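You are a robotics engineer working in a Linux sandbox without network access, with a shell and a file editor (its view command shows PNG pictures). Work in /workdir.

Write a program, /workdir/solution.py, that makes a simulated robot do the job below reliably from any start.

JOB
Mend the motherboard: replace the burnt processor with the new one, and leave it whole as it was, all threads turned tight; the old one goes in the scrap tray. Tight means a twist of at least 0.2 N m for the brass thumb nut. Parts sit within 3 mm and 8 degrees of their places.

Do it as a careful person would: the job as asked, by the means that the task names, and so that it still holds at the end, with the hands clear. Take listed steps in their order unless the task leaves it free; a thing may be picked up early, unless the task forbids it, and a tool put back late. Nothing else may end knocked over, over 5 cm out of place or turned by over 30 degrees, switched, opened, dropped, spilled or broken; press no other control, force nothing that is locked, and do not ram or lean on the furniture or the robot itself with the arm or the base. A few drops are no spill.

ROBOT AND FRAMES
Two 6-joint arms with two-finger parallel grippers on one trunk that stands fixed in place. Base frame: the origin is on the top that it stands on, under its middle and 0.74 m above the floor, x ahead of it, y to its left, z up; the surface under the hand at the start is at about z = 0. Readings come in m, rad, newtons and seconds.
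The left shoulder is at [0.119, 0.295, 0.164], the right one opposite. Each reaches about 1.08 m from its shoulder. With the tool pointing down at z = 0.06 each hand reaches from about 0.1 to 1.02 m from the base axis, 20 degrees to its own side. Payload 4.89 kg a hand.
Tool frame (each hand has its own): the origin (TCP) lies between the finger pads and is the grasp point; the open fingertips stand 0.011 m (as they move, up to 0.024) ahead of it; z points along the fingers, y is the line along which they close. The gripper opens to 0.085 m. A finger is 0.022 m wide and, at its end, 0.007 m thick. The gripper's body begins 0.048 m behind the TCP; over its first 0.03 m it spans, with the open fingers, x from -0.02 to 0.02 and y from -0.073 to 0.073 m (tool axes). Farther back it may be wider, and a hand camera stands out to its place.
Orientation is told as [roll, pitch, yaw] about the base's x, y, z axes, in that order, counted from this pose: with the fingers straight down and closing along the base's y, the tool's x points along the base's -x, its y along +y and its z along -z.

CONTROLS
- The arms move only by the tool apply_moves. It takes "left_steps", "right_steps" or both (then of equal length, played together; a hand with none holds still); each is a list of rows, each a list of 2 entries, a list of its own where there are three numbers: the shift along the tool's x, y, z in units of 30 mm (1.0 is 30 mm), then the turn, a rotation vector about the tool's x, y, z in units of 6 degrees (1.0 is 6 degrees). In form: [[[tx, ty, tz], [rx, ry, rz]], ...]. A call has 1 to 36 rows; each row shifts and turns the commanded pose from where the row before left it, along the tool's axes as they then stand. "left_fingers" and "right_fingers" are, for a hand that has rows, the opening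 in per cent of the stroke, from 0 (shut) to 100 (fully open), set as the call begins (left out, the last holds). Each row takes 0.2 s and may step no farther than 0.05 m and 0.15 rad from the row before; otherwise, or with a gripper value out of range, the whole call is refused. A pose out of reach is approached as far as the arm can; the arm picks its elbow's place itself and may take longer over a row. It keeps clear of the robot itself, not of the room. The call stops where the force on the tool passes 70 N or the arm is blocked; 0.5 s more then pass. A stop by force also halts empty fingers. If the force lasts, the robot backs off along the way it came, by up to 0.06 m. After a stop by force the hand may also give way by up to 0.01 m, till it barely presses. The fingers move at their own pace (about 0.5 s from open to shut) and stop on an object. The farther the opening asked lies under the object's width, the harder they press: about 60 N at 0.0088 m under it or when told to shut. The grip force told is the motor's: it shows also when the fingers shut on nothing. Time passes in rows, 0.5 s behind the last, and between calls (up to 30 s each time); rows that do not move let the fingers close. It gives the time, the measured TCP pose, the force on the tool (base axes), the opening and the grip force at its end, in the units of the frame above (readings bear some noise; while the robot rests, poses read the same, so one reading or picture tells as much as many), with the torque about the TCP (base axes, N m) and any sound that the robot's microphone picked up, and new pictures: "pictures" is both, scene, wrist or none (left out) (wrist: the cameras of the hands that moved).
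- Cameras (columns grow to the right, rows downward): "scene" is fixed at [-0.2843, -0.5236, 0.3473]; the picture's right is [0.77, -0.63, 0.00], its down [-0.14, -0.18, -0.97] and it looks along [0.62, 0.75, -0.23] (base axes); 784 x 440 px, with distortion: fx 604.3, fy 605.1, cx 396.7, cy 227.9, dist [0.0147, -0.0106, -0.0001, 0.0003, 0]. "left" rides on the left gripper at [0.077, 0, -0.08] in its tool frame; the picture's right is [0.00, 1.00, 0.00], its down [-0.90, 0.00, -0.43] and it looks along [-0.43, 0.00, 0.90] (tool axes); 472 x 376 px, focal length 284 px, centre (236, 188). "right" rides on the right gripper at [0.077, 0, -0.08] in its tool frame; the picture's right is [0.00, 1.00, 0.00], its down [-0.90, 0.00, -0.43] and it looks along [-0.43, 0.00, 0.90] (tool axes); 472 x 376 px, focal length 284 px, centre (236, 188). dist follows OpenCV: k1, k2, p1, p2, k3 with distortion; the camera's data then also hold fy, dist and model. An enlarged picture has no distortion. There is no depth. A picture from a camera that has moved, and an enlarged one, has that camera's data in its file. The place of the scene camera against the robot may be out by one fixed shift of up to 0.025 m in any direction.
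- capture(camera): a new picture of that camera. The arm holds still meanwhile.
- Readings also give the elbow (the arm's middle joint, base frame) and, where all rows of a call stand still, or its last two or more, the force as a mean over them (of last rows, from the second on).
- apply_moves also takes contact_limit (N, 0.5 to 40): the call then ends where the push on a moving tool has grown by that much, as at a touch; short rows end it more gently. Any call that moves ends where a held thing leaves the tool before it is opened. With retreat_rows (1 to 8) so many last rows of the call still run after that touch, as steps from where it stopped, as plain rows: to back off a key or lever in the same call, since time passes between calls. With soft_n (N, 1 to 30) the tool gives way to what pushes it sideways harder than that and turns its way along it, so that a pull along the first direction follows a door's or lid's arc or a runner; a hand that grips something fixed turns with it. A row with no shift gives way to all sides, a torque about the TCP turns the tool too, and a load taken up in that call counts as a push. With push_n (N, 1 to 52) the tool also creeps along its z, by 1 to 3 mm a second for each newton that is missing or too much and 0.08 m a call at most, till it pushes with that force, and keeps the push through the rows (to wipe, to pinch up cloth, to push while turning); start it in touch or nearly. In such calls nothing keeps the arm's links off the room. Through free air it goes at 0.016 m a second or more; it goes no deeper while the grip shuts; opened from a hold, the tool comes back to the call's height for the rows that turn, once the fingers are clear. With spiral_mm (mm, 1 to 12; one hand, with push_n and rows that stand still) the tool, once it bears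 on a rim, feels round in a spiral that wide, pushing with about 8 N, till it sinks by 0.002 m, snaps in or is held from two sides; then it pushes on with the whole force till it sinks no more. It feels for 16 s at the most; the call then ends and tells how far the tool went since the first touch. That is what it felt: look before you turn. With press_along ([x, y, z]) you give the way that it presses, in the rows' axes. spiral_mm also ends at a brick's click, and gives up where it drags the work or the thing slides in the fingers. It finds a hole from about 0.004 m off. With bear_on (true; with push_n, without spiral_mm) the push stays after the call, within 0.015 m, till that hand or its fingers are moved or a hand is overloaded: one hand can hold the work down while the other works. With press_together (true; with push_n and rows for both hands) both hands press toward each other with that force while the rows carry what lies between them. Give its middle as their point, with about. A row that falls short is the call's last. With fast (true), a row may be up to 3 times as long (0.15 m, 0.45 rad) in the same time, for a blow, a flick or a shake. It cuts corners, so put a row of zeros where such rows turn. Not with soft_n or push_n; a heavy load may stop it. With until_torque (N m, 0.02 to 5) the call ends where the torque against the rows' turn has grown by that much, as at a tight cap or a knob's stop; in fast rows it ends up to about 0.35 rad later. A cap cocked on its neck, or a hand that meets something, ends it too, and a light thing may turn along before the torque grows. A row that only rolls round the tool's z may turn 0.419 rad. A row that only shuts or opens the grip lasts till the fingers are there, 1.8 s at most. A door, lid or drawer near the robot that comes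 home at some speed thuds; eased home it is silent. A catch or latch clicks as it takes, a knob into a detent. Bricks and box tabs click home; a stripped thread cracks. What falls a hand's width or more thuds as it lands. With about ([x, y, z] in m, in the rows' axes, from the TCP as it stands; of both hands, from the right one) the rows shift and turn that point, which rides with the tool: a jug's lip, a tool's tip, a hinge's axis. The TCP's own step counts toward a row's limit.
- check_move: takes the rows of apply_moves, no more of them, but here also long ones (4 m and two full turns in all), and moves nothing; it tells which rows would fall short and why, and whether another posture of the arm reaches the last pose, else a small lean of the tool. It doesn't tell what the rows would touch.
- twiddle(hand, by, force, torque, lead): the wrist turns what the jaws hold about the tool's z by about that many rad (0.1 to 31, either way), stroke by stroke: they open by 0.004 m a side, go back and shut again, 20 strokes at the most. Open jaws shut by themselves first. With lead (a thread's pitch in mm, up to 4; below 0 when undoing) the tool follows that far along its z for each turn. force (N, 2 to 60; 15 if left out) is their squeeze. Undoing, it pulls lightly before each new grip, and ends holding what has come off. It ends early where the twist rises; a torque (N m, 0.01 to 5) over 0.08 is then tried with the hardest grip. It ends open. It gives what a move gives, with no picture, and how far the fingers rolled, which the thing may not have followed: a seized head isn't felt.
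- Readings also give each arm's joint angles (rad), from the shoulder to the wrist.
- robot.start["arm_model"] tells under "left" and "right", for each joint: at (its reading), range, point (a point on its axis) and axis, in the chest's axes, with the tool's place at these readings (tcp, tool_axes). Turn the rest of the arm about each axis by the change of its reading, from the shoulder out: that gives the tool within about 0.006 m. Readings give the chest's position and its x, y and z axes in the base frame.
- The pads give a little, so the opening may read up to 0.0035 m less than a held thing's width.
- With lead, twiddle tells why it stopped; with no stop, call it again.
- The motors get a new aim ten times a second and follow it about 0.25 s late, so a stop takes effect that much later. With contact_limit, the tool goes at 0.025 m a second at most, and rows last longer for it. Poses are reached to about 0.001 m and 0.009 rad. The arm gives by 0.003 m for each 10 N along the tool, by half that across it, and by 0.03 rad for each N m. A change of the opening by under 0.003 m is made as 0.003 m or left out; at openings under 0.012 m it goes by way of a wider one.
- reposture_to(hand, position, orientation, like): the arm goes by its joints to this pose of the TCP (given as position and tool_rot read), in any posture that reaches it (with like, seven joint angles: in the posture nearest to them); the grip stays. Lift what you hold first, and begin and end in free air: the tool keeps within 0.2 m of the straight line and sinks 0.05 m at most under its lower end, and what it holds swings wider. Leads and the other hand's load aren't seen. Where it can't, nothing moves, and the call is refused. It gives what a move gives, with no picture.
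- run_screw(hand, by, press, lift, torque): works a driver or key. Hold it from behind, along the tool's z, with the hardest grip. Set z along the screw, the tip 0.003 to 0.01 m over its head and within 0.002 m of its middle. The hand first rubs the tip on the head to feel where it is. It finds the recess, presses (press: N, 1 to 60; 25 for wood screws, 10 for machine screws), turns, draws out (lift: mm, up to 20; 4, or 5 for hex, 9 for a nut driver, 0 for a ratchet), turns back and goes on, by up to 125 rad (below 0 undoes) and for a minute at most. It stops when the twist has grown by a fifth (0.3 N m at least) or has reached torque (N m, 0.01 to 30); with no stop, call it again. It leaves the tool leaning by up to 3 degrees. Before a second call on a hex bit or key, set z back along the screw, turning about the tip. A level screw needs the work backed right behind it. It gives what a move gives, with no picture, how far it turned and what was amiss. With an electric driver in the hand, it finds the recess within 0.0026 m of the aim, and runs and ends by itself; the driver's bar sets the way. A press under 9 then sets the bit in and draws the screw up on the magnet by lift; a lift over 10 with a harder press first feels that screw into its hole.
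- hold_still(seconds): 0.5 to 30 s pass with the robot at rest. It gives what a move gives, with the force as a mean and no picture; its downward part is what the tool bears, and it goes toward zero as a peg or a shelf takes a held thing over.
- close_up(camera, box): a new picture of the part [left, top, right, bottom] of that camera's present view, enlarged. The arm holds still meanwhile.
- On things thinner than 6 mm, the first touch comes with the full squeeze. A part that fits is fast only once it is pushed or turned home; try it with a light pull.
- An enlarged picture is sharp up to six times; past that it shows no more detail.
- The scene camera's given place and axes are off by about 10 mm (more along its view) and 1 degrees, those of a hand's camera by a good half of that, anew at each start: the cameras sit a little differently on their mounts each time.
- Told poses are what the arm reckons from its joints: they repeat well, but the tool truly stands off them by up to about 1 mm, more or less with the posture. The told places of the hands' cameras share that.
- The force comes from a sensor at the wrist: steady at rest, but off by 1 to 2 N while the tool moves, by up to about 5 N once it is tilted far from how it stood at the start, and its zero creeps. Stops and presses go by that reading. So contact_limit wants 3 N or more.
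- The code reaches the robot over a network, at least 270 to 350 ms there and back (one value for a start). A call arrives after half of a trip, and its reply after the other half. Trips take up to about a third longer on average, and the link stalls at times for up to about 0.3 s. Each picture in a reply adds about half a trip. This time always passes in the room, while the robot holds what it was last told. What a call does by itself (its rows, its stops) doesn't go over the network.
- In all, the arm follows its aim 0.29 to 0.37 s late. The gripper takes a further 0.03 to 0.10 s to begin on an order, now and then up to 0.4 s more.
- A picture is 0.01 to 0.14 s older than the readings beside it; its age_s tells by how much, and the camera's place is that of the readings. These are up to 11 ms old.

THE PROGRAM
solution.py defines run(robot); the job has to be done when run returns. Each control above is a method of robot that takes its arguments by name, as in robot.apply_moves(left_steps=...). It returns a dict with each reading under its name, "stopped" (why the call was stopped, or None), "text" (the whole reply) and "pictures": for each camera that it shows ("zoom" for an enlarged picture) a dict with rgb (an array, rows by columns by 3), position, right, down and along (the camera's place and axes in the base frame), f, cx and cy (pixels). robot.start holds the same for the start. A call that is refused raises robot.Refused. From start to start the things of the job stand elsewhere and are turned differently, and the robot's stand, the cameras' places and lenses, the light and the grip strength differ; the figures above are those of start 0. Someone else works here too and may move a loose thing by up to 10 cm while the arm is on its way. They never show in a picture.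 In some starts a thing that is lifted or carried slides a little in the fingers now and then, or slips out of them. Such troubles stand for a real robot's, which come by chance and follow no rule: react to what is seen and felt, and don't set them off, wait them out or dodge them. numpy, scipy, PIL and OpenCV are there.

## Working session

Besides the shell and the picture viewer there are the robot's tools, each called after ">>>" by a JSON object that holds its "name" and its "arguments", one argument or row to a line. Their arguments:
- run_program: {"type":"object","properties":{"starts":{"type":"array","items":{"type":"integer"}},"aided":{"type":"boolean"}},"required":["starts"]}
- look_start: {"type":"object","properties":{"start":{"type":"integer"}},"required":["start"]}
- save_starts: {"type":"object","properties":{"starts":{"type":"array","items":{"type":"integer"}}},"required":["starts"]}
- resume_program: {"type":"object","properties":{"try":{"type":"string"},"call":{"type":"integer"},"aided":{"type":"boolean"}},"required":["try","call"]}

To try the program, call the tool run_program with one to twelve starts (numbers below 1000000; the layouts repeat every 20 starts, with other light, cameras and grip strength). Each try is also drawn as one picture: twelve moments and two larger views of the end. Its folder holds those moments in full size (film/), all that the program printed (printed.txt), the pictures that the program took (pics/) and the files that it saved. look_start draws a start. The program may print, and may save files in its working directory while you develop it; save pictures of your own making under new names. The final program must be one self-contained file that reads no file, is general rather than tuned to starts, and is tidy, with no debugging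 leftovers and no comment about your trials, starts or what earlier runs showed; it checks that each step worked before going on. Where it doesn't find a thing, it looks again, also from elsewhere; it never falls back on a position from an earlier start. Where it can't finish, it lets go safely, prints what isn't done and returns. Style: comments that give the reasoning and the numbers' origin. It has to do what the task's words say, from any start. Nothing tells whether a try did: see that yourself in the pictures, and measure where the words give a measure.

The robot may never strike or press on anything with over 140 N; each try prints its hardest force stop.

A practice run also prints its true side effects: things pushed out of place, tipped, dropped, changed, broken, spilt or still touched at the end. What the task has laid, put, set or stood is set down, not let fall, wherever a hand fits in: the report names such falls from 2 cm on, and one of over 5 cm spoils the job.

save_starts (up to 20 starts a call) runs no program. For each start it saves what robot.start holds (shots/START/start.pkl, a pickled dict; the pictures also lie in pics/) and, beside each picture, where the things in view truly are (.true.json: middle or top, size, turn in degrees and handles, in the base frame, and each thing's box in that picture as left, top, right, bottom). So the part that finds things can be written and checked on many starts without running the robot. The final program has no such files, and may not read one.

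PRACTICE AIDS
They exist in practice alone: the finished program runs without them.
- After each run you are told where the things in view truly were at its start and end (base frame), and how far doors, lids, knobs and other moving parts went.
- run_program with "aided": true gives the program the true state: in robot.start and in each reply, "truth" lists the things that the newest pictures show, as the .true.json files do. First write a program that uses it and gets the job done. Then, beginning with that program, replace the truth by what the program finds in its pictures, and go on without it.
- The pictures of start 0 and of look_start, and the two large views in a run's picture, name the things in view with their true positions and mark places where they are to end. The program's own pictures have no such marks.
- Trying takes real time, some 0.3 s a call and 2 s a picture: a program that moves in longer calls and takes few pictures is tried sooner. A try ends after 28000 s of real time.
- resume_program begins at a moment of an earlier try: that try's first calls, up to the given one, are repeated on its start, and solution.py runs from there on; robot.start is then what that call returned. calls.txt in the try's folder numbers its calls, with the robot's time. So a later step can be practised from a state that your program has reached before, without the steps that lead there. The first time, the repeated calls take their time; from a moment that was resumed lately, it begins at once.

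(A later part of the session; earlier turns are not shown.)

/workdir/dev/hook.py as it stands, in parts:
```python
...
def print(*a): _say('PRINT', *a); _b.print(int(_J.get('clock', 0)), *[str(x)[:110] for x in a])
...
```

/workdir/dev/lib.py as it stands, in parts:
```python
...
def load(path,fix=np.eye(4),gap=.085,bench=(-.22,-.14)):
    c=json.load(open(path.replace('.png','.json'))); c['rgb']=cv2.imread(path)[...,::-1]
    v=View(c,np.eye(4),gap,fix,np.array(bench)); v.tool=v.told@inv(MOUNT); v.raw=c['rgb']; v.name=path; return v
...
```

```bash
cd /workdir && cat src/c_vision.py
```

```text
# ---------------------------------------------------------------------------- seeing

def ramp(value, zero, one):
    return np.clip((value - zero) / (one - zero), 0, 1)


def chroma(rgb):
    """log(red / green) and log(green / blue), which shade and exposure hardly change."""
    logs = np.log(rgb + 4)
    return logs[..., :2] - logs[..., 1:]


class View:
    """A picture of the wrist camera with everything needed to measure in it."""

    def __init__(self, picture, tool, gap, mount_error, bench_chroma):
        self.rgb = cv2.GaussianBlur(np.asarray(picture['rgb'], np.float32), (0, 0), 0.7)
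        axes = np.array([picture['right'], picture['down'], picture['along']]).T
        self.told = pose(Rotation.from_matrix(axes).as_matrix(), picture['position'])
        self.camera = self.told @ mount_error
        self.focal = picture['f']
        self.centre = np.array([picture['cx'], picture['cy']]) - 0.5     # to array indices
        self.size = np.array(self.rgb.shape[1::-1])
        self.tool, self.gap, self.bench_chroma = tool, gap, bench_chroma
        self.layers = {}

    def project(self, points):
        """Pixels of points in the camera's frame."""
        return points[..., :2] / np.maximum(points[..., 2:], 1e-3) * self.focal + self.centre

    def pixels(self, points):
        """Pixels of points in the base frame."""
        return self.project(apply(inv(self.camera), points))

    def scale(self, frame):
        """Pixels to the metre at a thing's distance."""
        return self.focal / max((inv(self.camera) @ frame)[2, 3], 0.05)

    def shows(self, points):
        """Which points in the base frame lie in the picture and clear of the fingers."""
        pixels, to_tool = self.pixels(points), inv(self.tool)
        inside = ((pixels > 3) & (pixels < self.size - 4)).all(1)
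        inside[inside] = ~blocked(apply(to_tool, points[inside]),
                                  apply(to_tool, self.camera[:3, 3]), finger_solids(self.gap))
        return inside

    def colours(self):
        """How much each pixel has of each of COLOURS, from 0 to 1. The limits lie midway
        between the chromas and brightnesses of the things themselves."""
        if 'colours' not in self.layers:
            both = chroma(self.rgb)
            red, yellow, level = both[..., 0], both[..., 1], self.rgb.max(2)
            bench = ramp(np.linalg.norm(both - self.bench_chroma, axis=2), 0.2, 0.11)
            plain = ramp(np.hypot(red - 0.04, yellow - 0.06), 0.28, 0.16)
            brass = ramp(red, -0.25, -0.1) * ramp(red, 0.9, 0.65) * ramp(yellow, 0.3, 0.6)
            glare = ramp(self.rgb[..., 1], 225, 245)        # a lamp's image in metal has no colour
            maps = dict(
                bench=bench,
                green=ramp(np.minimum(-red, yellow), 0.08, 0.2),
                red=ramp(red, 0.5, 0.75),
                pink=ramp(red, 0.15, 0.27) * ramp(red, 0.75, 0.6) * ramp(yellow, 0.25, 0.12),
                gold=np.maximum(brass, 0.5 * glare),
                brown=ramp(red, 0, 0.15) * ramp(red, 0.9, 0.65) * ramp(yellow, 0.15, 0.35),
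                olive=ramp(np.hypot(red + 0.04, yellow - 0.22), 0.17, 0.1),
                grey=plain,
                light=plain * ramp(level, 60, 95),
                dark=plain * ramp(level, 100, 70))
            self.layers['colours'] = np.stack([maps[name] for name in COLOURS], -1)
        return self.layers['colours']

    def evidence(self, blur):
        """Layers for the search: each colour from -1 to 1, then the local edge direction as the
        cosine and sine of twice its angle. All are zero (no evidence) where the fingers are."""
        blur = round(max(blur, 0.5) * 2) / 2
        if blur not in self.layers:
            gx, gy = (cv2.Sobel(self.rgb, -1, *order) / 4 for order in ((1, 0), (0, 1)))
            xx, yy, xy = (gx * gx).sum(2), (gy * gy).sum(2), (gx * gy).sum(2)
            direction = np.stack([xx - yy, 2 * xy], -1) / (xx + yy + 150)[..., None]
            layers = np.concatenate([2 * self.colours() - 1, direction], -1).astype(np.float32)
            layers *= self.clear_of_fingers()[..., None]
            layers = cv2.GaussianBlur(layers, (0, 0), blur)
            self.layers[blur] = np.pad(layers, ((1, 1), (1, 1), (0, 0)))
        return self.layers[blur]

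    def clear_of_fingers(self):
        if 'clear' not in self.layers:
            columns, rows = (np.arange(2, size, 4) for size in self.size)
            rays = (lattice(rows, columns)[:, ::-1] - self.centre) / self.focal
            to_tool = inv(self.tool) @ self.camera
            far = apply(to_tool, np.c_[rays, np.ones(len(rays))])
            clear = ~blocked(far, to_tool[:3, 3], finger_solids(self.gap))
            clear = clear.reshape(len(rows), len(columns)).astype(np.float32)
            self.layers['clear'] = cv2.resize(clear, tuple(map(int, self.size)))
        return self.layers['clear']

    def outline(self, shape, frame, clip=True):
        """Which edge points of a shape the camera can see, their pixels and edge normals."""
        eye = apply(inv(frame), self.camera[:3, 3])
        seen = ~blocked(shape.points - shape.moved, eye, shape.solids)
        if clip:
            seen &= self.shows(apply(frame, shape.points))
        points = shape.points[seen]
        pixels = self.pixels(apply(frame, points))
        ahead = self.pixels(apply(frame, points + 0.1 * MM * shape.directions[seen])) - pixels
        ahead /= np.linalg.norm(ahead, axis=1)[:, None] + 1e-12
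        return seen, pixels, ahead[:, ::-1] * [1, -1]

    def match(self, shape, frame, shifts, step):
        """How well the picture agrees with the shape at frame + each shift: colour, edges."""
        layers = self.evidence(0.4 * step * self.scale(frame))
        to_camera = inv(self.camera)
        moved = (to_camera[:3, :3] @ shifts.T).astype(np.float32)[..., None]
        samples = 120 if len(shifts) < 5000 else 40

        def cells(points):
            """Where the layers of each point's pixel begin, for each shift."""
            x, y, z = apply(to_camera @ frame, points).T.astype(np.float32)[:, None] + moved
            scale = np.float32(self.focal) / np.maximum(z, 1e-3)
            column, row = (np.clip(value * scale + float(centre + 1.5), 0, int(size + 1)).astype(np.int32)
                           for value, centre, size in zip((x, y), self.centre, self.size))
            return (row * layers.shape[1] + column) * layers.shape[2]

        # A spot beside the thing says nothing if the thing itself is before or behind it.
        # Nor does one on a steep face, which mirrors the bench.
        eye, beside = apply(inv(frame), self.camera[:3, 3]), ~shape.facing.any(1)
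        counts = beside | (shape.facing @ frame[2, :3] > 0.4)
        spots = shape.spots[counts]
        hidden = blocked(spots + beside[counts, None] * (spots - eye), eye, shape.solids)
        weights = shape.weights[counts] * ~hidden
        weights[weights < 0] *= min(weights[weights > 0].sum(), 1)      # it takes the colour to be it
        colour = layers.take(cells(spots) + shape.colours[counts]) @ weights / (np.abs(weights).sum() + 1e-6)

        seen, _, normals = self.outline(shape, frame, clip=False)
        worth = np.cumsum(shape.worth[seen])
        keep = np.searchsorted(worth, (np.arange(samples) + 0.5) / samples * worth[-1])
        index, (x, y) = cells(shape.points[seen][keep]) + len(COLOURS), normals[keep].T
        edges = layers.take(index) @ (x * x - y * y) + layers.take(index + 1) @ (2 * x * y)
        return colour, edges / samples

    def snap(self, pixels, normals, reach):
        """Offset along each normal to the nearest strong edge, and a weight from 0 to 1."""
        steps = span(np.ceil(reach) + 1.5, 0.5)
        profile = 0
        for aside in (-1.5, 0, 1.5):        # three lines side by side average out the grain
            start = pixels + aside * normals[:, ::-1] * [1, -1]
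            line = (start[:, None] + steps[:, None] * normals[:, None]).astype(np.float32)
            profile = profile + cv2.remap(self.rgb, line, None, cv2.INTER_CUBIC,
                                          borderMode=cv2.BORDER_REPLICATE) / 3
        slope = np.linalg.norm(profile[:, 2:] - profile[:, :-2], axis=2)
        before, here, after, steps = slope[:, :-2], slope[:, 1:-1], slope[:, 2:], steps[2:-2]
        merit = here / (here + 12) * np.exp(-0.5 * (steps / (0.6 * reach)) ** 2)
        merit *= (here >= before) & (here > after)
        best = np.arange(len(pixels)), merit.argmax(1)
        before, here, after = before[best], here[best], after[best]
        vertex = 0.25 * (before - after) / np.minimum(before - 2 * here + after, -1e-6)
        weights = (merit[best] > 0) * here ** 2 / (here ** 2 + 36)
        return steps[best[1]] + np.clip(vertex, -0.25, 0.25), weights


Fit = namedtuple('Fit', 'frame colour met')     # met: the share of the edges that are there


def merit(fit):
    return fit.met + 0.5 * fit.colour


def search(views, shape, guess, axes, reach, swing, step, count=1):
    """Try the shape on a grid of poses round the guess: shifted within reach along the axes and
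    turned within swing about them. Gives the count best poses that are not each other's
    neighbours, each with its colour score."""
    shifts = lattice(*(span(r, step) for r in reach)) @ axes.T
    pivot = pose(axes, apply(guess, shape.middle))
    pitch = 1.5 * step / shape.radius           # moves the shape's rim by little more than a step
    found = []
    for angles in lattice(*(span(s, min(s, pitch)) if s else [0] for s in swing)):
        frame = pivot @ turn(*angles) @ inv(pivot) @ guess
        colour, edges = np.mean([view.match(shape, frame, shifts, step) for view in views], axis=0)
        total = colour + edges
        for _ in range(count):
            k = total.argmax()
            found.append((total[k], shift(*shifts[k]) @ frame, colour[k]))
            total[np.linalg.norm(shifts - shifts[k], axis=1) < 2.5 * step] = -np.inf
    best, corners = [], shape.corners()
    for _, frame, colour in sorted(found, key=lambda item: -item[0]):
        if len(best) < count and all(np.abs(apply(frame, corners) - apply(other, corners)).max()
                                     > 2.5 * step for other, _ in best):
            best.append((frame, colour))
    return best


def refine(views, shape, guess, axes, spread):
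    """Pull the shape's edges onto those of the pictures (Gauss-Newton, outliers weighed down).
    spread says how far it may be expected to shift along the axes and to turn about them."""
    pivot = pose(axes, apply(guess, shape.middle))
    rest = inv(pivot) @ guess
    x, met = np.zeros(6), 0.0
    for reach in np.array([1.5, 1.2, 1.0, 0.8, 0.6, 0.5, 0.4, 0.4]) * MM:
        frame = pivot @ twist(x) @ rest
        normal, right, hits, worth = np.diag(1 / spread ** 2), -x / spread ** 2, 0.0, 0.0
        for view in views:
            seen, pixels, normals = view.outline(shape, frame)
            if seen.sum() < 8:
                continue
            scale = view.scale(frame)
            within = max(1.5, reach * scale)
            offsets, weights = view.snap(pixels, normals, within)
            error = 0.3 + 0.1 * MM * scale          # of an edge in the picture and in the model
            weights *= shape.worth[seen]
            hits += weights @ (1 / (1 + (offsets / (2.5 * error)) ** 4))
            worth += shape.worth[seen].sum()
            # Neighbouring points err alike, so a whole shape counts as 40 independent ones.
            weights *= 40 / error ** 2 / (1 + (offsets / (0.35 * within)) ** 2)
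            slopes = np.array([
                ((view.pixels(apply(pivot @ twist(x + nudge) @ rest, shape.points[seen])) - pixels)
                 * normals).sum(1) / 1e-6 for nudge in 1e-6 * np.eye(6)])
            normal += (slopes * weights) @ slopes.T
            right += (slopes * weights) @ offsets
        x = x + np.linalg.solve(normal, right)
        met = hits / max(worth, 0.2 * len(views))   # a scrap of the shape is no proof
    frame = pivot @ twist(x) @ rest
    colour = np.mean([view.match(shape, frame, np.zeros((1, 3)), 0)[0] for view in views])
    return Fit(frame, colour, met)


def find_all(views, shape, guess, reach, swing, step, spread, axes=np.eye(3), count=4):
    """Search from coarse to fine and refine the best few poses."""
    fits = []
    for frame, _ in search(views, shape, guess, axes, reach, swing, step, count):
        fine = step
        while fine > 0.8 * MM:
            near, turned = np.minimum(reach, 1.4 * fine), np.minimum(swing, 1.5 * fine / shape.radius)
            fine /= 3
            for about_one_axis in np.diag(turned)[turned > 0] if turned.any() else [turned]:
                frame = search(views, shape, frame, axes, near, about_one_axis, fine)[0][0]
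        fits.append(refine(views, shape, frame, axes, spread))
    return fits


def find(*arguments, **options):
    return max(find_all(*arguments, **options), key=merit)


def lying(shape, way_up, place):
    """The shape's pose, that way up, with its middle over a place and its lowest point at it."""
    x, y, _ = apply(way_up, shape.middle)
    return shift(*place - np.array([x, y, apply(way_up, shape.corners())[:, 2].min()])) @ way_up


def find_anyhow(views, shape, period, place):
    """The fits near a place of a thing that may be any way up and may lean on something.
    Most things come to rest level, so such fits get a small bonus."""
    step, fits = shape.radius / 16 + 2 * MM, []
    for way_up in shape.ways_up:
        swing = period / 2 if abs(way_up[2, 2]) > 0.5 else np.pi
        for frame, _ in search(views, shape, lying(shape, way_up, place), np.eye(3),
                               (0.024, 0.024, 0.024), (0, 0, swing), step, count=2):
            near, turned = [2 * step] * 3, 2 * step / shape.radius
            fits += find_all(views, shape, frame, near, (36 * DEG, 36 * DEG, turned), step, LOOSE, count=2)
            fits += [fit._replace(met=fit.met + 0.04) for fit in
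                     find_all(views, shape, frame, near, (0, 0, turned), step, LEVEL, count=2)]
    return fits


def as_seen(view, shape, frame):
    """The shape with its edges moved to where this picture has them, its pose being known.
    Fitted to a later picture from the same side, it is free of the model's small errors."""
    seen, pixels, normals = view.outline(shape, frame)
    offsets, weights = view.snap(pixels, normals, max(1.5, 0.7 * MM * view.scale(frame)))
    to_camera = inv(view.camera) @ frame
    points = apply(to_camera, shape.points[seen])
    points[:, :2] += normals * (offsets * (weights > 0.5) * points[:, 2] / view.focal)[:, None]
    learnt = copy(shape)
    learnt.moved = np.zeros_like(shape.points)
    learnt.moved[seen] = apply(inv(to_camera), points) - shape.points[seen]
    learnt.points = shape.points + learnt.moved
    return learnt


# How free a thing is, as three shifts and three turns. RESTING: on a top of known height. LEVEL: on
# any top. In the tool's axes (y between the pads), GRIPPED: still resting; HELD: as it was last
# seen; SLID: anywhere between the pads. LOOSE: anyhow.
RESTING = np.array([5 * MM, 5 * MM, 0.2 * MM, 0.15 * DEG, 0.15 * DEG, 5 * DEG])
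LEVEL = np.array([5 * MM, 5 * MM, 5 * MM, 0.15 * DEG, 0.15 * DEG, 5 * DEG])
GRIPPED = np.array([5 * MM, 0.3 * MM, 0.2 * MM, 0.15 * DEG, 0.15 * DEG, 1 * DEG])
HELD = np.array([0.3 * MM, 0.3 * MM, 0.3 * MM, 0.4 * DEG, 0.5 * DEG, 1 * DEG])
SLID = np.array([5 * MM, 0.5 * MM, 5 * MM, 0.4 * DEG, 5 * DEG, 1 * DEG])
LOOSE = np.array([5 * MM, 5 * MM, 5 * MM, 5 * DEG, 5 * DEG, 5 * DEG])
```

```bash
cd /workdir && cat dev/hook.py dev/drops.py dev/build.sh dev/restore.py dev/r1.py dev/t12.py dev/t10.py; ls runs | tail -30
```

```text
# ======== development hook
import time as _time, traceback as _tb, builtins as _b
np.set_printoptions(precision=2, suppress=True, linewidth=200)
_log = open('log.txt', 'w'); _J = {}
def _say(*a):
    _log.write('%6.1f ' % _J.get('clock', 0) + ' '.join(map(str, a)) + '\n'); _log.flush()
def print(*a): _say('PRINT', *a); _b.print(int(_J.get('clock', 0)), *[str(x)[:110] for x in a])
def _six(T): return '%s%s' % (np.round(T[:3, 3] * 1e3, 1), np.round(rotation_vector(T) / DEG, 1))
class _Robot:
    def __init__(s, r): s.r = r; s.start = r.start; s.Refused = r.Refused; s.n = 0
    def __getattr__(s, name):
        def call(**kw):
            rep = getattr(s.r, name)(**kw); s.n += 1
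            if name == 'check_move':
                if 'every row' not in rep['text']: _say('   check:', rep['text'][:130].replace('\n', ' '))
                return rep
            _J['clock'] = rep.get('clock', _J.get('clock', 0))
            if rep.get('pictures'): _J['truth'] = rep.get('truth'); _J['pic'] = s.n
            if 'right_position' not in rep:
                _say('   #%d' % s.n, name, kw.get('box', ''), '')
                return rep
            extra = [l for l in rep['text'].split('\n') if not l.startswith(('clock', 'left_', 'right_', 'chest', 'head pan')) and 'joints allow' not in l]
            opts = {k: (round(v, 1) if isinstance(v, float) else v) for k, v in kw.items() if 'steps' not in k and k not in ('camera', 'hand')}
            _say('   #%d' % s.n, name[:5], len(kw.get('right_steps', [])) or '', opts or '', np.array(rep['right_position']) * 1e3, np.round(np.degrees(rep['right_tool_rot']), 1), 'F', rep['right_wrist_force'], 'Mz', rep['right_moment'][2], 'gap %.1f' % (rep['right_finger_gap'] * 1e3), rep['right_grasp_force'], '>> ' + ' / '.join(extra)[:400] if extra else '')
            return rep
        return call
def _truth(name):
    key = {'burnt processor': 'burnt', 'new processor': 'new', 'scrap tray': 'tray'}.get(name, name.split()[-1])
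    return ' '.join('%s y%s t%s' % (np.round(np.array(t['centre']) * 1e3).astype(int), t['yaw'], t.get('tilt')) for t in (_J.get('truth') or []) if key in t['name'] and 'centre' in t)
_find = find
def find(views, shape, guess, *a, **k):
    t = _time.process_time(); fit = _find(views, shape, guess, *a, **k)
    _say('      find pic', _J.get('pic'), _six(fit.frame), 'col %.2f met %.2f t %.1f' % (fit.colour, fit.met, _time.process_time() - t))
    return fit
_anyhow = find_anyhow
def find_anyhow(views, shape, *a):
    t = _time.process_time()
    fits = _anyhow(views, shape, *a); fit = max(fits, key=merit)
    _J['any'] = 'pic %s best mid %s tilt %.0f col %.2f met %.2f t %.0f' % (_J.get('pic'), np.round(apply(fit.frame, shape.middle) * 1e3, 1), tilt_of(fit.frame) / DEG, fit.colour, fit.met, _time.process_time() - t)
    return fits
def _wrap(name):
    f = getattr(Job, name)
    def g(self, *a, **k):
        th = a[0] if a and isinstance(a[0], Thing) else None
        if name not in ('check_grip', 'note_grip', 'see', 'nut_height', 'suspects', 'misfit', 'travel', 'inspect'): _say(name.upper(), th.name if th else '')
        before = getattr(th, 'grip', None)
        r = f(self, *a, **k)
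        if name == 'see': _say('  SIGHT', th.name, r, _six(th.frame), 'T', _truth(th.name))
        if name == 'note_grip' and r: _say('  GRIP', th.name, _six(self.hand.tool @ th.grip), 'in tool', np.round(th.grip[:3, 3] * 1e3, 1), 'T', _truth(th.name))
        if name == 'check_grip': _say('  HELD', th.name, None if r is None else 'change ' + _six(inv(before) @ th.grip) + ' middle ' + _six(r @ shift(*th.shape.middle)), 'T', _truth(th.name))
        if name == 'nut_height': _say('  NUT', r and round(r * 1e3, 2), 'T', _truth(th.name))
        if name == 'inspect': _say('  INSPECT', th.name, r, 'at', np.round(a[1] * 1e3), _J.get('any'), 'took mid %s tilt %.0f' % (np.round(th.middle() * 1e3), tilt_of(th.frame) / DEG) if r else '', 'T', _truth(th.name))
        if name == 'suspects': _say('  SUSPECTS pic', _J.get('pic'), [np.round(p * 1e3).astype(int).tolist() for p in r], 'T', _truth(th.name))
        if name == 'misfit': _say('  MISFIT', th.name, round(r * 1e3, 2), _six(inv(th.seat) @ th.frame), 'T', _truth(th.name))
        if name == 'travel' and not r: _say('  PRINT no way to', _six(a[0] @ DOWN))
        if name == 'free_place': _say('  PLACE', _six(r))
        if name == 'calibrate': _say('  CAL', _six(self.eye.mount_error), _six(self.board.frame)); np.savez('cal.npz', e=self.eye.mount_error, b=self.board.frame, c=self.eye.bench_chroma)
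        if name == 'survey': cv2.imwrite('map.png', np.dstack([self.bench.bare.reshape(self.bench.form) * 255, np.clip(self.bench.clearance.reshape(self.bench.form) * 1000, 0, 255), (self.bench.clearance.reshape(self.bench.form) == 0) * 255]).astype(np.uint8))
        return r
    setattr(Job, name, g)
for _n in _WRAPPED if '_WRAPPED' in dir() else 'survey calibrate see locate pick note_grip check_grip set_down free_place take_off unscrew scrap offer push_home put_on nut_height set_right drag_out inspect suspects misfit travel screw_on twist_tight tighten withdraw'.split():
    if hasattr(Job, _n): _wrap(_n)
import pickle as _pk, os as _os
def _start_number(robot):
    for k in range(20):
        if np.allclose(_pk.load(open('/workdir/shots/%d/start.pkl' % k, 'rb'))['right_position'], robot.start['right_position'], atol=1e-3): return k
_run = run
def run(robot):
    try:
        _say(_os.getcwd(), _start_number(robot)); _J['start'] = _start_number(robot)
        (_dev if '_dev' in globals() else _run)(_Robot(robot))
    except Exception: _say(_tb.format_exc()); _b.print(_tb.format_exc()[-600:])
# drop what is carried, at random places on the way
_drop = {'count': {}, 'P': 0.35, 'MAX': 1}
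_travel = Job.travel
def _travel2(self, goal, gap=None):
    hand, part = self.hand, self.hand.load
    rng = _drop.setdefault('rng', np.random.default_rng(int(abs(self.eye.mount_error[0, 3]) * 1e5) + 1000 * _drop.get('SALT', 0)))
    if part and _drop['count'].get(part.name, 0) < _drop['MAX'] and rng.random() < _drop['P']:
        path = next(filter(hand.can_follow, self.ways(goal, None)), None)
        if path is not None:
            _drop['count'][part.name] = _drop['count'].get(part.name, 0) + 1
            near = [k for k, T in enumerate(path) if self.relief(0.01).under(T[:3, 3]) > 0]
            k = rng.choice(near) if near and rng.random() < 0.7 else rng.integers(len(path))
            hand.follow(path[:k + 1]); _say('  PRINT DROP', part.name, _six(hand.tool @ part.grip))
            hand.release(hand.gap + 0.006); raise Dropped
    return _travel(self, goal, gap)
Job.travel = _travel2
#!/bin/bash
# build.sh [final | extra dev file]
cd /workdir; cat src/[a-z]_*.py > solution.py; [ "$1" = final ] || cat dev/hook.py $1 >> solution.py; python3 -c "import ast;ast.parse(open('solution.py').read())" && wc -l solution.py; python3 -m pyflakes solution.py 2>/dev/null | head
import glob as _glob, json as _json
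def _restore(robot, run, frames):
    """a Job as it stood in that run: calibration and bench map from its pictures"""
    d = '/workdir/runs/%s/' % run; k = int(run.split('start')[1]) % 20; _J['start'] = k
    first = _pk.load(open('/workdir/shots/%d/start.pkl' % k, 'rb'))
    now = robot.start; robot.start = first; job = Job(robot); job.hand.read(now)
    cal = np.load(d + 'cal.npz'); job.eye.mount_error, job.board.frame, job.eye.bench_chroma = cal['e'], cal['b'], cal['c']
    files = sorted((f for f in _glob.glob(d + 'pics/*right.png') if '/000_' not in f), key=lambda f: int(f.split('/')[-1].split('_')[0]))[:12]
    for f in files:
        c = _json.load(open(f.replace('.png', '.json'))); c['rgb'] = cv2.imread(f)[..., ::-1]
        v = View(c, np.eye(4), OPEN, cal['e'], cal['c']); v.tool = v.told @ inv(job.eye.mount); job.bench.add(v)
    for p in job.parts: p.seat = p.frame = job.board.frame @ p.in_board
    for name, (x, y, z, yaw) in frames.items():
        th = job.nuts[int(name[-1])] if name.startswith('nut') else getattr(job, name)
        th.frame = shift(x * MM, y * MM, z * MM) @ turn(z=yaw * DEG)
    job.bench.finish((job.board, job.tray, job.pad))
    return job
exec(open('/workdir/dev/restore.py').read())
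def _dev(robot):
    job = _restore(robot, '019_start18', dict(tray=(250.1,-319.9,0,90), pad=(41.7,-177.4,0,-35.5), fan=(159.7,130.3,0,.8), old=(251.2,-318.7,4,180), nut1=(210.3,229.8,0,0), nut0=(169.3,-116.1,106.8,0)))
    cv2.imwrite('map.png', np.dstack([job.bench.bare.reshape(job.bench.form) * 255, np.clip(job.bench.clearance.reshape(job.bench.form) * 1000, 0, 255), (job.bench.clearance.reshape(job.bench.form) == 0) * 255]).astype(np.uint8))
    _say('bench', job.bench.low, job.bench.high); np.savez('cal.npz', e=job.eye.mount_error, b=job.board.frame, c=job.eye.bench_chroma)
    job.nuts[0].doubtful = True
    try: job.put_on(job.nuts[0])
    except Trouble as e: print(e)
    job.withdraw()
__name__='x'; exec(open('/workdir/dev/t10.py').read())
v=pic('021_start19',101); j=job_for(19,v.board)
vs=[pic('021_start19',m) for m in pics_before('021_start19',101)]
th=j.fan; f=max(find_anyhow(vs,th.shape,th.period,np.array([.164,.104,.03])),key=merit)
o=apply(f.frame,th.shape.skin); fl=np.minimum(j.relief(-4*MM,th).under(o),PCB_TOP*MM); k=(o[:,2]-fl).argmin()
print('fan',six(f.frame),(o[:,2]-fl).min(),o[k],th.shape.skin[k],j.relief(6*MM,th).clearance(o))
print(R0(19).start['arm_model']['right'])
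# cpu upside down
j.bench.bare[:]=True; j.bench.bare[:10]=False; j.bench.finish([])
p=j.new; p.frame=shift(.48,-.26,.0053)@turn(z=.3)@turn(x=np.pi)
g=list(j.odd_grasps(p)); print(len(g), sorted({round(tilt_of(a.tool@DOWN)/DEG) for a,_ in g}))
plans=[(10*r+c+.5*abs(l),round(tilt_of(a.tool@DOWN)/DEG),l/DEG,r) for a,c in g for r,l,rest in j.rests(p,a)]
print(sorted(plans)[:5])
ims=[cv2.resize(draw(w,[]),(472,376),interpolation=cv2.INTER_AREA) for w in (pic('021_start37',370),pic('021_start37',367),vs[0])]
mont(ims,3)
exec(open('/workdir/dev/lib.py').read())
exec(open('/workdir/src/d_hand.py').read()); exec(open('/workdir/src/e_job.py').read())
class R0:
    def __init__(s,k): s.start=pickle.load(open('/workdir/shots/%d/start.pkl'%k,'rb'))
def job_for(k,board):
    j=Job(R0(k)); j.board.frame=board
    j.tray.frame=shift(0.8,0.8); j.pad.frame=shift(0.8,0.8)
    for p in j.parts: p.seat=p.frame=board@p.in_board
    return j
def pics_before(run,n,count=3):
    d=glob.glob('/workdir/runs/%s*/'%run)[0]
    c=[int(m[1]) for l in open(d+'log.txt') for m in [re.search(r'#(\d+) close_up',l)] if m]
    i=c.index(n); return c[i-count+1:i+1]
def test(name,r,n,place,away=()):
    vs=[pic(r,m) for m in pics_before(r,n)]; t=time.process_time(); j=job_for(int(r.split('start')[1])%20,vs[0].board)
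    th=j.nuts[0] if name=='nut' else getattr(j,name); th.doubtful=True
    for a in ('fan',)+tuple(away):
        for p in (j.nuts if a=='nuts' else [getattr(j,a)]):
            if p is not th: p.frame=shift(0.8,0.8)
    fits=sorted(find_anyhow(vs,th.shape,th.period,np.array(place)*1e-3),key=merit,reverse=True)
    print(name,r,n,'t %.0f'%(time.process_time()-t)); shown=None
    for f in fits[:5]:
        ok=j.may_lie(th,f.frame)
        if ok and shown is None: shown=f
        print('   ',np.round(apply(f.frame,th.shape.middle)*1e3,1),'tilt %.1f'%(tilt_of(f.frame)/DEG),'col %.2f met %.2f merit %.2f'%(f.colour,f.met,merit(f)),ok)
    return [cv2.resize(draw(v,[(th.shape,(shown or fits[0]).frame)]),(472,376),interpolation=cv2.INTER_AREA) for v in vs]
if __name__=='__main__':
    ims=[]
    for a in (('nut','019_start17',122,(202,29,0)),('bar','019_start15',323,(157,147,25),('nuts',)),('sink','019_start16',634,(205,-43,0),('nuts','bar')),('nut','019_start16',121,(139,-113,0)),('bar','019_start15',741,(53,-17,0),('nuts',)),('new','019_start18',569,(165,-49,25),('nuts','bar','sink','old'))):
        ims+=test(*a)
    mont(ims,3)
015_start3
015_start5
015_start6
015_start7
015_start8
016_start0
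016_start10
016_start2
016_start3
016_start4
016_start5
016_start6
016_start9
017_start11
017_start12
017_start13
017_start14
018_start12
018_start13
019_start15
019_start16
019_start17
019_start18
020_start18
021_start19
021_start21
021_start22
021_start35
021_start36
021_start37
```

```bash
cd /workdir && cat dev/lg.sh dev/raw.sh; grep -n "other arm" runs/*/log.txt | cut -c1-330 | awk -F: '{print $1}' | sort | uniq -c; grep -n "other arm" runs/021_start35/log.txt | cut -c1-600 | head -8
```

```text
#!/bin/bash
# lg.sh rundir [from to]: the log without single calls
f=$(ls -d /workdir/runs/$1*/ | head -1); grep -v '^ *[0-9.]* *#\|find pic\|check:' $f/log.txt | awk -v a=${2:-0} -v b=${3:-99999} '($1+0>=a && $1+0<=b)' | sed 's/  */ /g; s/\[ /[/g' | cut -c1-${W:-190}
#!/bin/bash
f=$(ls -d /workdir/runs/$1*/ | head -1); awk -v a=${2:-0} -v b=${3:-99999} '($1+0>=a && $1+0<=b)' $f/log.txt | sed "s/  */ /g; s/\[ /[/g; s/'right_fingers'/f/; s/apply //" | cut -c1-${W:-200}
     10 runs/015_start0/log.txt
      2 runs/015_start1/log.txt
      6 runs/015_start5/log.txt
      6 runs/015_start6/log.txt
      2 runs/015_start7/log.txt
      4 runs/015_start8/log.txt
     11 runs/016_start0/log.txt
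     10 runs/016_start10/log.txt
     24 runs/016_start2/log.txt
      1 runs/016_start3/log.txt
      6 runs/016_start4/log.txt
     44 runs/016_start5/log.txt
      1 runs/017_start11/log.txt
     35 runs/017_start12/log.txt
      1 runs/017_start14/log.txt
     55 runs/019_start15/log.txt
     10 runs/019_start16/log.txt
      7 runs/019_start18/log.txt
     12 runs/020_start18/log.txt
      3 runs/021_start19/log.txt
      5 runs/021_start21/log.txt
     53 runs/021_start22/log.txt
    118 runs/021_start35/log.txt
      8 runs/021_start36/log.txt
     25 runs/021_start37/log.txt
74:  88.1    check: right hand would fall short: row 2, 3, 4, 5, 6 (row 2: the arm would meet the other arm; short by 0.0 m and 0.349 rad; no clear po
75:  88.1    check: right hand would fall short: row 5 (row 5: the arm would meet the other arm; short by 0.039 m and 0.175 rad; no clear posture reac
76:  88.1    check: right hand would fall short: row 2, 3, 4, 5, 6, 7, 8, 9 (row 2: the arm would meet the other arm; short by 0.0 m and 0.192 rad; an
77:  88.1    check: right hand would fall short: row 2, 3, 4 (row 2: the arm would meet the other arm; short by 0.0 m and 0.175 rad; no clear posture 
112: 216.1    check: right hand would fall short: row 2, 3, 4, 5, 6 (row 2: the arm would meet the other arm; short by 0.0 m and 0.401 rad; no clear po
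113: 216.1    check: right hand would fall short: row 2, 3, 4, 5 (row 2: the arm would meet the other arm; short by 0.0 m and 0.332 rad; no clear postu
114: 216.1    check: right hand would fall short: row 2, 3, 4, 5, 6, 7, 8, 9 (row 2: the arm would meet the other arm; short by 0.0 m and 0.157 rad; no
115: 216.1    check: right hand would fall short: row 2, 3, 4 (row 2: the arm would meet the other arm; short by 0.0 m and 0.157 rad; no clear posture 
```

```bash
cd /workdir && python3 -c "
import pickle,numpy as np
np.set_printoptions(precision=3,suppress=True,linewidth=200)
s=pickle.load(open('shots/0/start.pkl','rb'))
for side in ('right','left'):
    print(side)
    for k,v in s['arm_model'][side].items(): print(k,np.array(v) if k!='note' else v)
print(s['text'])
"; cat dev/mock.py | head -120
```

```text
right
at [0.414 0.265 0.    1.277 1.541 1.573 0.414]
range [[-2.967  2.967]
 [-1.658  1.955]
 [ 0.     0.   ]
 [ 0.035  2.862]
 [-1.152  4.765]
 [-2.967  2.967]
 [-3.054  3.054]]
point [[ 0.06  -0.42   0.   ]
 [ 0.004 -0.294  0.   ]
 [ 0.004 -0.294  0.   ]
 [ 0.159 -0.369  0.41 ]
 [ 0.518 -0.211  0.421]
 [ 0.467 -0.095  0.421]
 [ 0.558 -0.055  0.321]]
axis [[ 0.     0.     1.   ]
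 [-0.402  0.916  0.   ]
 [ 0.     0.     0.   ]
 [-0.402  0.916  0.   ]
 [ 0.402 -0.916  0.   ]
 [-0.916 -0.402  0.001]
 [-0.    -0.002 -1.   ]]
slides [False False False False False False False]
tcp [ 0.558 -0.055  0.179]
tool_axes [[-1.     0.     0.   ]
 [ 0.     1.    -0.002]
 [-0.    -0.002 -1.   ]]
left
at [-0.438 -0.317  0.     1.903  1.586  1.57  -0.437]
range [[-2.967  2.967]
 [-1.658  1.955]
 [ 0.     0.   ]
 [ 0.035  2.862]
 [-1.152  4.765]
 [-2.967  2.967]
 [-3.054  3.054]]
point [[ 0.06   0.42   0.   ]
 [ 0.118  0.295  0.   ]
 [ 0.118  0.295  0.   ]
 [-0.057  0.357  0.404]
 [ 0.298  0.524  0.398]
 [ 0.352  0.409  0.398]
 [ 0.443  0.451  0.298]]
axis [[ 0.     0.    -1.   ]
 [-0.424  0.906  0.   ]
 [ 0.     0.     0.   ]
 [-0.424  0.906  0.   ]
 [ 0.424 -0.906  0.   ]
 [ 0.906  0.424  0.   ]
 [-0.001  0.     1.   ]]
slides [False False False False False False False]
tcp [0.443 0.451 0.156]
tool_axes [[-1.    -0.    -0.001]
 [-0.     1.    -0.   ]
 [ 0.001 -0.    -1.   ]]
clock: 0.0
left_position: [0.4426, 0.4511, 0.32]
left_tool_rot: [0.0, 0.0, 0.0]
left_wrist_force: [0.1, 0.2, 0.0]
left_moment: [-0.03, 0.0, 0.0]
left_finger_gap: 0.0853
left_grasp_force: 0.1
left_joint angles: [-0.438, -0.318, 0.0, 1.902, 1.587, 1.571, -0.438]
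left_elbow: [-0.057, 0.3581, 0.568]
right_position: [0.5584, -0.0552, 0.3433]
right_tool_rot: [-0.002, 0.0, 0.0]
right_wrist_force: [0.0, -0.1, 0.1]
right_moment: [0.03, -0.01, 0.01]
right_finger_gap: 0.0853
right_grasp_force: 0.1
right_joint angles: [0.414, 0.265, 0.0, 1.276, 1.541, 1.573, 0.414]
right_elbow: [0.159, -0.369, 0.5739]
chest position: [0.0001, -0.0, 0.1638]
chest axes: [[1.0, 0.0, 0.0], [0.0, 1.0, 0.0], [0.0, 0.0, 1.0]]
# a dry run against a fake robot, to catch typos: true poses are taken as believed
import sys,pickle,os; os.chdir('/tmp'); src=open('/workdir/solution.py').read(); exec(src)
st=pickle.load(open('/workdir/shots/4/start.pkl','rb'))
class R:
    Refused=KeyError
    def __init__(s):
        s.start=st; s.rep=dict(st); s.T={k:pose(Rotation.from_euler('xyz',st[k+'_tool_rot']).as_matrix(),st[k+'_position'])@DOWN for k in ('left','right')}; s.t=0
    def apply_moves(s,**k):
        for side in ('left','right'):
            rows=k.get(side+'_steps',[]); assert len(rows)<=36
            for a,b in rows:
                a,b=np.array(a)*.03,np.array(b)*6*DEG; assert np.linalg.norm(a)<=.05 and (np.linalg.norm(b)<=.15 or not any(b[:2])),(a,b)
                y0=yaw_of(s.T[side]@DOWN); s.T[side]=s.T[side]@twist(np.r_[a,b]); s.t+=.2
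            s.t+=.9*bool(rows)
            s.rep[side+'_position']=s.T[side][:3,3]; s.rep[side+'_tool_rot']=Rotation.from_matrix((s.T[side]@DOWN)[:3,:3]).as_euler('xyz')
            x,y=apply(s.T[side],[0,0,-.25])[:2]-[.06,-.42]
            if side=='right': s.rep['right_joint angles']=[0]*6+[wrap(np.arctan2(y,x)-.28-yaw_of(s.T[side]@DOWN))]
            if side+'_fingers' in k: s.rep[side+'_finger_gap']=k[side+'_fingers']*.00085+getattr(s,'squeeze',0); s.squeeze=0
        return dict(s.rep,stopped=None,text='',clock=s.t)
    def twiddle(s,**k): return dict(s.rep,stopped=None,text='torque asked for',clock=s.t)
    def check_move(s,**k): return dict(text='every row is in reach')
    def capture(s,**k): return dict(pictures={'right':st['pictures']['right']},text='')
    def close_up(s,**k): return dict(pictures={'zoom':st['pictures']['right']},text='')
r=R()
def find(views,shape,guess,*a,**k): return Fit(guess,1,1)
def refine(views,shape,guess,*a,**k): return Fit(guess,1,1)
def as_seen(v,s,f): return s
def survey(self):
    self.board.frame=shift(.165,.05); self.tray.frame=shift(.25,-.22)@turn(z=np.pi/2); self.pad.frame=shift(.063,-.121)@turn(z=.15); self.eye.bench_chroma=np.zeros(2)
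    c=self.bench.cells; self.bench.bare=(c[:,0]>-.06)&(c[:,0]<.68)&(np.abs(c[:,1]-.05)<.7)&~((c[:,0]>.36)&(np.abs(c[:,1]-.13)<.21))&(np.linalg.norm(c[:,:2]-[.06,-.42],axis=1)>.09)&(np.linalg.norm(c[:,:2],axis=1)>.05)
    self.bench.finish((self.board,self.tray,self.pad))
    for p in self.parts: p.seat=p.frame=self.board.frame@p.in_board
    self.new.frame=self.pad.frame@shift(z=.016)
Job.survey=survey
_c=Job.close_on
def close_on(self,w,sq=HARD_GRIP): r.squeeze=min(sq,w); return _c(self,w,sq)
Job.close_on=close_on
_J['truth']=[dict(name='fan nut bar sink new burnt',centre=[0,0,0],yaw=0)]
class _Robot(_Robot):
    def __getattr__(s,n):
        f=super().__getattr__(n)
        def g(**k):
            t=_J['truth']; x=f(**k); _J['truth']=t; return x
        return g
_start_number=lambda r:int(sys.argv[1])
run(r); print('done',r.t)
```

```bash
cd /workdir && dev/lg.sh 021_start22 | grep -n "bar" | head -30; cat dev/ed.py; sed -n 1,60p dev/lib.py
```

```text
33: 310.4 TAKE_OFF clamp bar
34: 310.4 PICK clamp bar
35: 310.4 LOCATE clamp bar
36: 315.6 SIGHT clamp bar True [165.1 -49.9 55.7][0. 0. -0.5] T [165 -50 60] y-90.0 t0
37: 323.1 GRIP clamp bar [166. -50. 55.8][0. 0. -0.4] in tool [0. -0.1 27.7] T [166 -50 60] y-90.0 t0
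38: 326.9 FREE_PLACE clamp bar
40: 326.9 SET_DOWN clamp bar
41: 342.7 LOCATE clamp bar
42: 345.3 SIGHT clamp bar True [370. 240.7 0.1][0. 0. -0.6] T [370 241 5] y-91.0 t0
119: 858.3 PUT_ON clamp bar
120: 858.3 PICK clamp bar
121: 858.3 LOCATE clamp bar
122: 865.7 SIGHT clamp bar True [370.1 240.7 0.1][0. 0. -0.7] T [370 241 5] y-91.0 t0
123: 876.2 LOCATE clamp bar
124: 876.2 PRINT Looking for the clamp bar.
126: 906.6 INSPECT clamp bar True at [424. 276. -0.] pic 541 best mid [424.2 276.4 4.9] tilt 0 col 0.96 met 0.89 t 8 took mid [424. 276. 5.] tilt 0 T [424 276 5] y-89.0 t0
127: 925.5 GRIP clamp bar [424.3 275.8 0.1][0.1 0. 0.9] in tool [0.7 -0.1 27.9] T [424 276 5] y-89.0 t0
128: 927.8 OFFER clamp bar
129: 933.9 PRINT DROP clamp bar [226.7 58.7 59.4][0.3 -0.1 0.4]
130: 935.7 PRINT The clamp bar has slipped out of the fingers.
131: 937.3 PICK clamp bar
132: 937.3 LOCATE clamp bar
133: 937.3 PRINT Looking for the clamp bar.
135: 964.7 INSPECT clamp bar True at [233. 58. -0.] pic 569 best mid [233.8 53.9 20.5] tilt 91 col 0.94 met 0.83 t 8 took mid [234. 54. 20.] tilt 91 T [234 54 21] y-97.0 t88
136: 964.7 SET_RIGHT clamp bar
137: 986.9 FREE_PLACE clamp bar
139: 986.9 SET_DOWN clamp bar
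141: 995.2 FREE_PLACE clamp bar
143: 995.2 SET_DOWN clamp bar
144:1019.0 LOCATE clamp bar
def edit(p):
    global s,path
    path='/workdir/'+p; s=open(path).read()
def rep(a,b,n=1):
    global s
    assert s.count(a)==n,(a,s.count(a)); s=s.replace(a,b)
def between(a,b,new):
    global s
    i=s.index(a); j=s.index(b,i); s=s[:i]+new+s[j:]
def save(): open(path,'w').write(s)
import sys, glob, json, pickle, time
exec(''.join(open('/workdir/src/'+f).read() for f in ('a_geometry.py','b_shapes.py','c_vision.py')))
np.set_printoptions(precision=4,suppress=True,linewidth=170)
MOUNT=pose(np.array([[0,1,0],[-0.9026,0,-0.4305],[-0.4305,0,0.9026]]).T,[0.077,0,-0.08])
def load(path,fix=np.eye(4),gap=.085,bench=(-.22,-.14)):
    c=json.load(open(path.replace('.png','.json'))); c['rgb']=cv2.imread(path)[...,::-1]
    v=View(c,np.eye(4),gap,fix,np.array(bench)); v.tool=v.told@inv(MOUNT); v.raw=c['rgb']; v.name=path; return v
def draw(v,items,sc=1.0,text=''):
    im=cv2.resize(np.clip(255*(np.asarray(v.raw)[...,::-1]/255.)**.7,0,255).astype(np.uint8),None,fx=sc,fy=sc,interpolation=cv2.INTER_CUBIC)
    for shape,T in items:
        for u in v.outline(shape,T)[1]: cv2.circle(im,tuple(np.round(((u+.5)*sc-.5)*16).astype(int)),14,(0,255,255),-1,cv2.LINE_AA,4)
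    cv2.putText(im,text,(3,13),0,.45,(255,255,255)); return im
def mont(ims,cols,out='/workdir/pics/m.png'):
    H=max(i.shape[0] for i in ims);W=max(i.shape[1] for i in ims)
    M=np.zeros(((len(ims)+cols-1)//cols*H,cols*W,3),np.uint8)
    for k,i in enumerate(ims): M[k//cols*H:k//cols*H+i.shape[0],k%cols*W:k%cols*W+i.shape[1]]=i
    cv2.imwrite(out,M)
def six(T): return '%s %s'%(np.round(T[:3,3]*1e3,2),np.round(rotation_vector(T)/DEG,2))
import re
def pic(run,n):
    """the picture of call n in the log of a run, as a View with that run's calibration"""
    d=glob.glob('/workdir/runs/%s*/'%run)[0]; calls=[]; gap=.085
    for l in open(d+'log.txt'):
        m=re.search(r' gap ([\d.]+)',l)
        if m: gap=float(m[1])/1e3
        m=re.search(r'#(\d+) (capture|close_up)',l)
        if m: calls.append((int(m[1]),gap))
    files=sorted((f for f in glob.glob(d+'pics/*.png') if '/000_' not in f),key=lambda f:int(f.split('/')[-1].split('_')[0]))
    k=[c[0] for c in calls].index(n); cal=np.load(d+'cal.npz')
    v=load(files[k],cal['e'],calls[k][1],cal['c']); v.board=cal['b']
    try: v.truth=json.load(open(files[k].replace('.png','.true.json')))
    except Exception: v.truth=None
    return v
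```

```bash
cd /workdir && grep -h -c "" /dev/null; grep -n "leant" runs/*/log.txt | sed 's/  */ /g' | cut -c1-420 | head -30
```

```text
0
runs/016_start9/log.txt:59: 105.6 #50 apply 26 [314.7 -42.3 55.3] [ 0.3 44.3 41.1] F [-1.9, -0.1, 0.6] Mz 0.13 gap 40.0 36.0 >> the right wrist leant on something, up to 27 N / stops so far: 1 / stopped in row 21 (right hand): the arm was blocked; the commanded pose is now the measured one
runs/016_start9/log.txt:63: 110.9 #52 apply 17 [391.2 -53.8 46.2] [ 0.1 45.9 18.1] F [-1.9, -0.1, 0.0] Mz 0.06 gap 40.0 37.0 >> the right wrist leant on something, up to 12 N / stops so far: 1
runs/016_start9/log.txt:67: 117.5 #56 apply 5 {'contact_limit': 5} [390.3 -52.9 40.3] [ 0.5 46. 18.1] F [-1.8, -0.4, 0.4] Mz 0.03 gap 40.0 36.2 >> the right wrist leant on something, up to 9 N / stops so far: 1
runs/017_start11/log.txt:4: 4.4 #2 apply [ 615.9 -363.1 349.7] [-0.2 -0.1 0.1] F [-0.2, 0.4, 0.5] Mz 0.0 gap 85.1 0.0 >> the left forearm leant on something, up to 96 N / hardest press of base, trunk or arm so far: 63 N / stops so far: 1 / stopped in row 7 (left hand): the arm was blocked (forearm on something outside); the commanded pose is now the measured one
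runs/017_start12/log.txt:4: 4.6 #2 apply [ 616.9 -332.1 277.9] [0. 0. 0.] F [-0.2, 0.4, -0.1] Mz 0.0 gap 85.3 0.0 >> the left forearm leant on something, up to 148 N / hardest press of base, trunk or arm so far: 106 N / stops so far: 1 / stopped in row 7 (left hand): the arm was blocked (forearm on something outside); the commanded pose is now the measured one
runs/017_start13/log.txt:4: 3.4 #2 apply [ 608.4 -389.6 369.1] [-0.1 0. 0.1] F [-0.3, 0.0, 0.1] Mz 0.02 gap 85.3 0.1 >> the left wrist leant on something, up to 114 N / hardest press of base, trunk or arm so far: 55 N / stops so far: 1 / stopped in row 6 (left hand): the arm was blocked (hand on something outside); the commanded pose is now the measured one
runs/017_start13/log.txt:5: 4.7 #3 apply 2 [ 608.2 -389.7 399.9] [-0.1 0. 0.1] F [-0.1, 0.3, -0.1] Mz 0.02 gap 85.3 0.0 >> the left wrist leant on something, up to 28 N / hardest press of base, trunk or arm so far: 55 N / stops so far: 1
runs/017_start13/log.txt:6: 8.2 #4 apply 13 {'right_fingers': 100.0} [ 419.9 -519.4 400.3] [ 0. 0. 89.9] F [0.1, 0.2, -0.3] Mz 0.0 gap 85.3 0.1 >> the left wrist leant on something, up to 13 N / hardest press of base, trunk or arm so far: 55 N / stops so far: 1
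runs/017_start13/log.txt:8: 11.3 #6 apply 9 {'right_fingers': 100.0} [ 299.1 -220.3 399.2] [ 0. 0.1 89.8] F [0.0, 0.0, -0.1] Mz 0.01 gap 85.3 0.1 >> the left wrist leant on something, up to 14 N / hardest press of base, trunk or arm so far: 55 N / stops so far: 1
runs/017_start13/log.txt:10: 13.8 #8 apply 6 {'right_fingers': 100.0} [279.5 0.5 400. ] [ 0.1 0. 90.4] F [-0.2, 0.3, 0.0] Mz 0.01 gap 85.3 0.0 >> the left wrist leant on something, up to 12 N / hardest press of base, trunk or arm so far: 55 N / stops so far: 1
runs/017_start13/log.txt:13: 20.8 #10 apply 4 [167.3 55.4 399.6] [ 0.1 0. 89.8] F [-0.3, 0.0, 0.3] Mz 0.01 gap 85.3 0.1 >> the left wrist leant on something, up to 12 N / hardest press of base, trunk or arm so far: 55 N / stops so far: 1
runs/017_start13/log.txt:14: 23.0 #12 apply 5 [167.3 55.3 233. ] [-0.4 0.1 88.9] F [-0.3, 0.3, 0.4] Mz 0.01 gap 85.3 0.1 >> the left wrist leant on something, up to 6 N / hardest press of base, trunk or arm so far: 55 N / stops so far: 1
runs/017_start13/log.txt:17: 27.5 #15 apply 13 [166.9 106. 173.2] [ -0.1 -0.1 178.3] F [-0.1, 0.2, 0.4] Mz 0.02 gap 85.3 0.0 >> the left wrist leant on something, up to 7 N / hardest press of base, trunk or arm so far: 55 N / stops so far: 1
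runs/017_start13/log.txt:20: 30.1 #18 apply 4 [166. 5.9 172.9] [ -0.2 -0.2 178.8] F [-0.3, 0.4, 0.1] Mz 0.0 gap 85.3 0.1 >> the left wrist leant on something, up to 9 N / hardest press of base, trunk or arm so far: 55 N / stops so far: 1
runs/017_start13/log.txt:23: 35.1 #21 apply 16 [166.8 55.1 182.9] [-0.2 25.3 88.7] F [-0.2, 0.4, -1.2] Mz 0.03 gap 85.3 0.2 >> the left wrist leant on something, up to 9 N / hardest press of base, trunk or arm so far: 55 N / stops so far: 1
runs/017_start13/log.txt:26: 37.9 #24 apply 5 [165.9 55.8 108.6] [ 0.1 -0.2 88.8] F [-0.2, 0.4, 0.1] Mz 0.0 gap 85.3 0.1 >> the left wrist leant on something, up to 8 N / hardest press of base, trunk or arm so far: 55 N / stops so far: 1
runs/017_start13/log.txt:29: 42.3 #27 apply 13 [167.8 106. 172.9] [ 0. 0.1 -1.7] F [-0.3, -0.1, 0.1] Mz 0.0 gap 85.3 0.0 >> the left wrist leant on something, up to 7 N / hardest press of base, trunk or arm so far: 55 N / stops so far: 1
runs/017_start13/log.txt:32: 44.9 #30 apply 4 [165.9 4.7 173.3] [ 0. 0.4 -1.1] F [0.0, 0.3, 0.1] Mz 0.0 gap 85.3 0.1 >> the left wrist leant on something, up to 9 N / hardest press of base, trunk or arm so far: 55 N / stops so far: 1
runs/017_start13/log.txt:35: 49.3 #33 apply 13 [166.8 55.6 182.7] [ 0.1 0. -91.2] F [-0.2, 0.1, 0.0] Mz 0.0 gap 85.3 0.1 >> the left wrist leant on something, up to 8 N / hardest press of base, trunk or arm so far: 55 N / stops so far: 1
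runs/017_start13/log.txt:38: 51.8 #36 apply 3 [166.5 55.2 108.4] [ 0.1 0. -91.7] F [-0.3, 0.0, 0.3] Mz 0.01 gap 85.3 0.1 >> the left wrist leant on something, up to 7 N / hardest press of base, trunk or arm so far: 55 N / stops so far: 1
runs/017_start13/log.txt:47: 60.3 #40 apply 31 {'right_fingers': 100.0} [164.1 50.3 160. ] [ 0. -0.1 90. ] F [0.2, 0.7, -0.2] Mz -0.02 gap 85.3 0.1 >> the left wrist leant on something, up to 7 N / hardest press of base, trunk or arm so far: 55 N / stops so far: 1
runs/017_start13/log.txt:51: 62.9 #44 apply 2 {'right_fingers': 84.7} [165.2 50.3 124.2] [ 0. -0.1 90. ] F [-0.2, 0.3, 0.0] Mz 0.0 gap 72.4 0.0 >> the left wrist leant on something, up to 7 N / hardest press of base, trunk or arm so far: 55 N / stops so far: 1
runs/017_start13/log.txt:52: 64.2 #45 apply 2 [165.4 50.4 114.4] [ 0.2 0.4 90. ] F [-0.1, 0.4, 0.6] Mz 0.01 gap 72.4 0.1 >> the left wrist leant on something, up to 6 N / hardest press of base, trunk or arm so far: 55 N / stops so far: 1
runs/017_start13/log.txt:53: 66.2 #46 apply 6 {'contact_limit': 5} [165.4 50.2 89.4] [ 0. 0. 90.] F [0.0, 0.1, 0.5] Mz 0.0 gap 72.4 0.1 >> the left wrist leant on something, up to 6 N / hardest press of base, trunk or arm so far: 55 N / stops so far: 1
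runs/017_start13/log.txt:54: 67.5 #47 apply 1 {'right_fingers': 52.9} [165.1 50.2 89.8] [ 0.1 0. 90.4] F [-1.3, 0.3, 1.2] Mz 0.12 gap 55.2 36.5 >> the left wrist leant on something, up to 6 N / hardest press of base, trunk or arm so far: 55 N / stops so far: 1
runs/017_start13/log.txt:58: 70.2 #49 apply 6 [164.9 50. 110.2] [ 0. 0. 90.2] F [-0.4, 0.2, -0.4] Mz 0.0 gap 55.2 36.5 >> the left wrist leant on something, up to 6 N / heard: pop / hardest press of base, trunk or arm so far: 55 N / stops so far: 1
runs/017_start13/log.txt:62: 75.5 #52 apply 19 [160.4 220. 40.2] [ 0.1 0.2 135.2] F [0.0, 0.2, -0.4] Mz 0.0 gap 55.2 36.4 >> the left wrist leant on something, up to 8 N / hardest press of base, trunk or arm so far: 55 N / stops so far: 1
runs/017_start13/log.txt:63: 78.6 #53 apply 11 {'contact_limit': 5} [160.1 220.7 22.1] [ -0.1 -0.3 135.1] F [-0.9, 0.2, 3.2] Mz -0.01 gap 55.2 37.3 >> the left wrist leant on something, up to 6 N / hardest press of base, trunk or arm so far: 55 N / stops so far: 1
runs/017_start13/log.txt:64: 79.9 #54 apply 1 {'right_fingers': 79.1} [159.9 220.2 20.6] [ -0.1 -0.3 135.1] F [-0.1, 0.2, 0.1] Mz 0.01 gap 68.0 0.1 >> the left wrist leant on something, up to 6 N / hardest press of base, trunk or arm so far: 55 N / stops so far: 1
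runs/017_start13/log.txt:65: 81.6 #55 apply 4 [159.7 220.1 45.6] [ -0.1 -0.3 135.1] F [-0.4, 0.4, 0.0] Mz 0.0 gap 68.0 0.0 >> the left wrist leant on something, up to 6 N / hardest press of base, trunk or arm so far: 55 N / stops so far: 1
```

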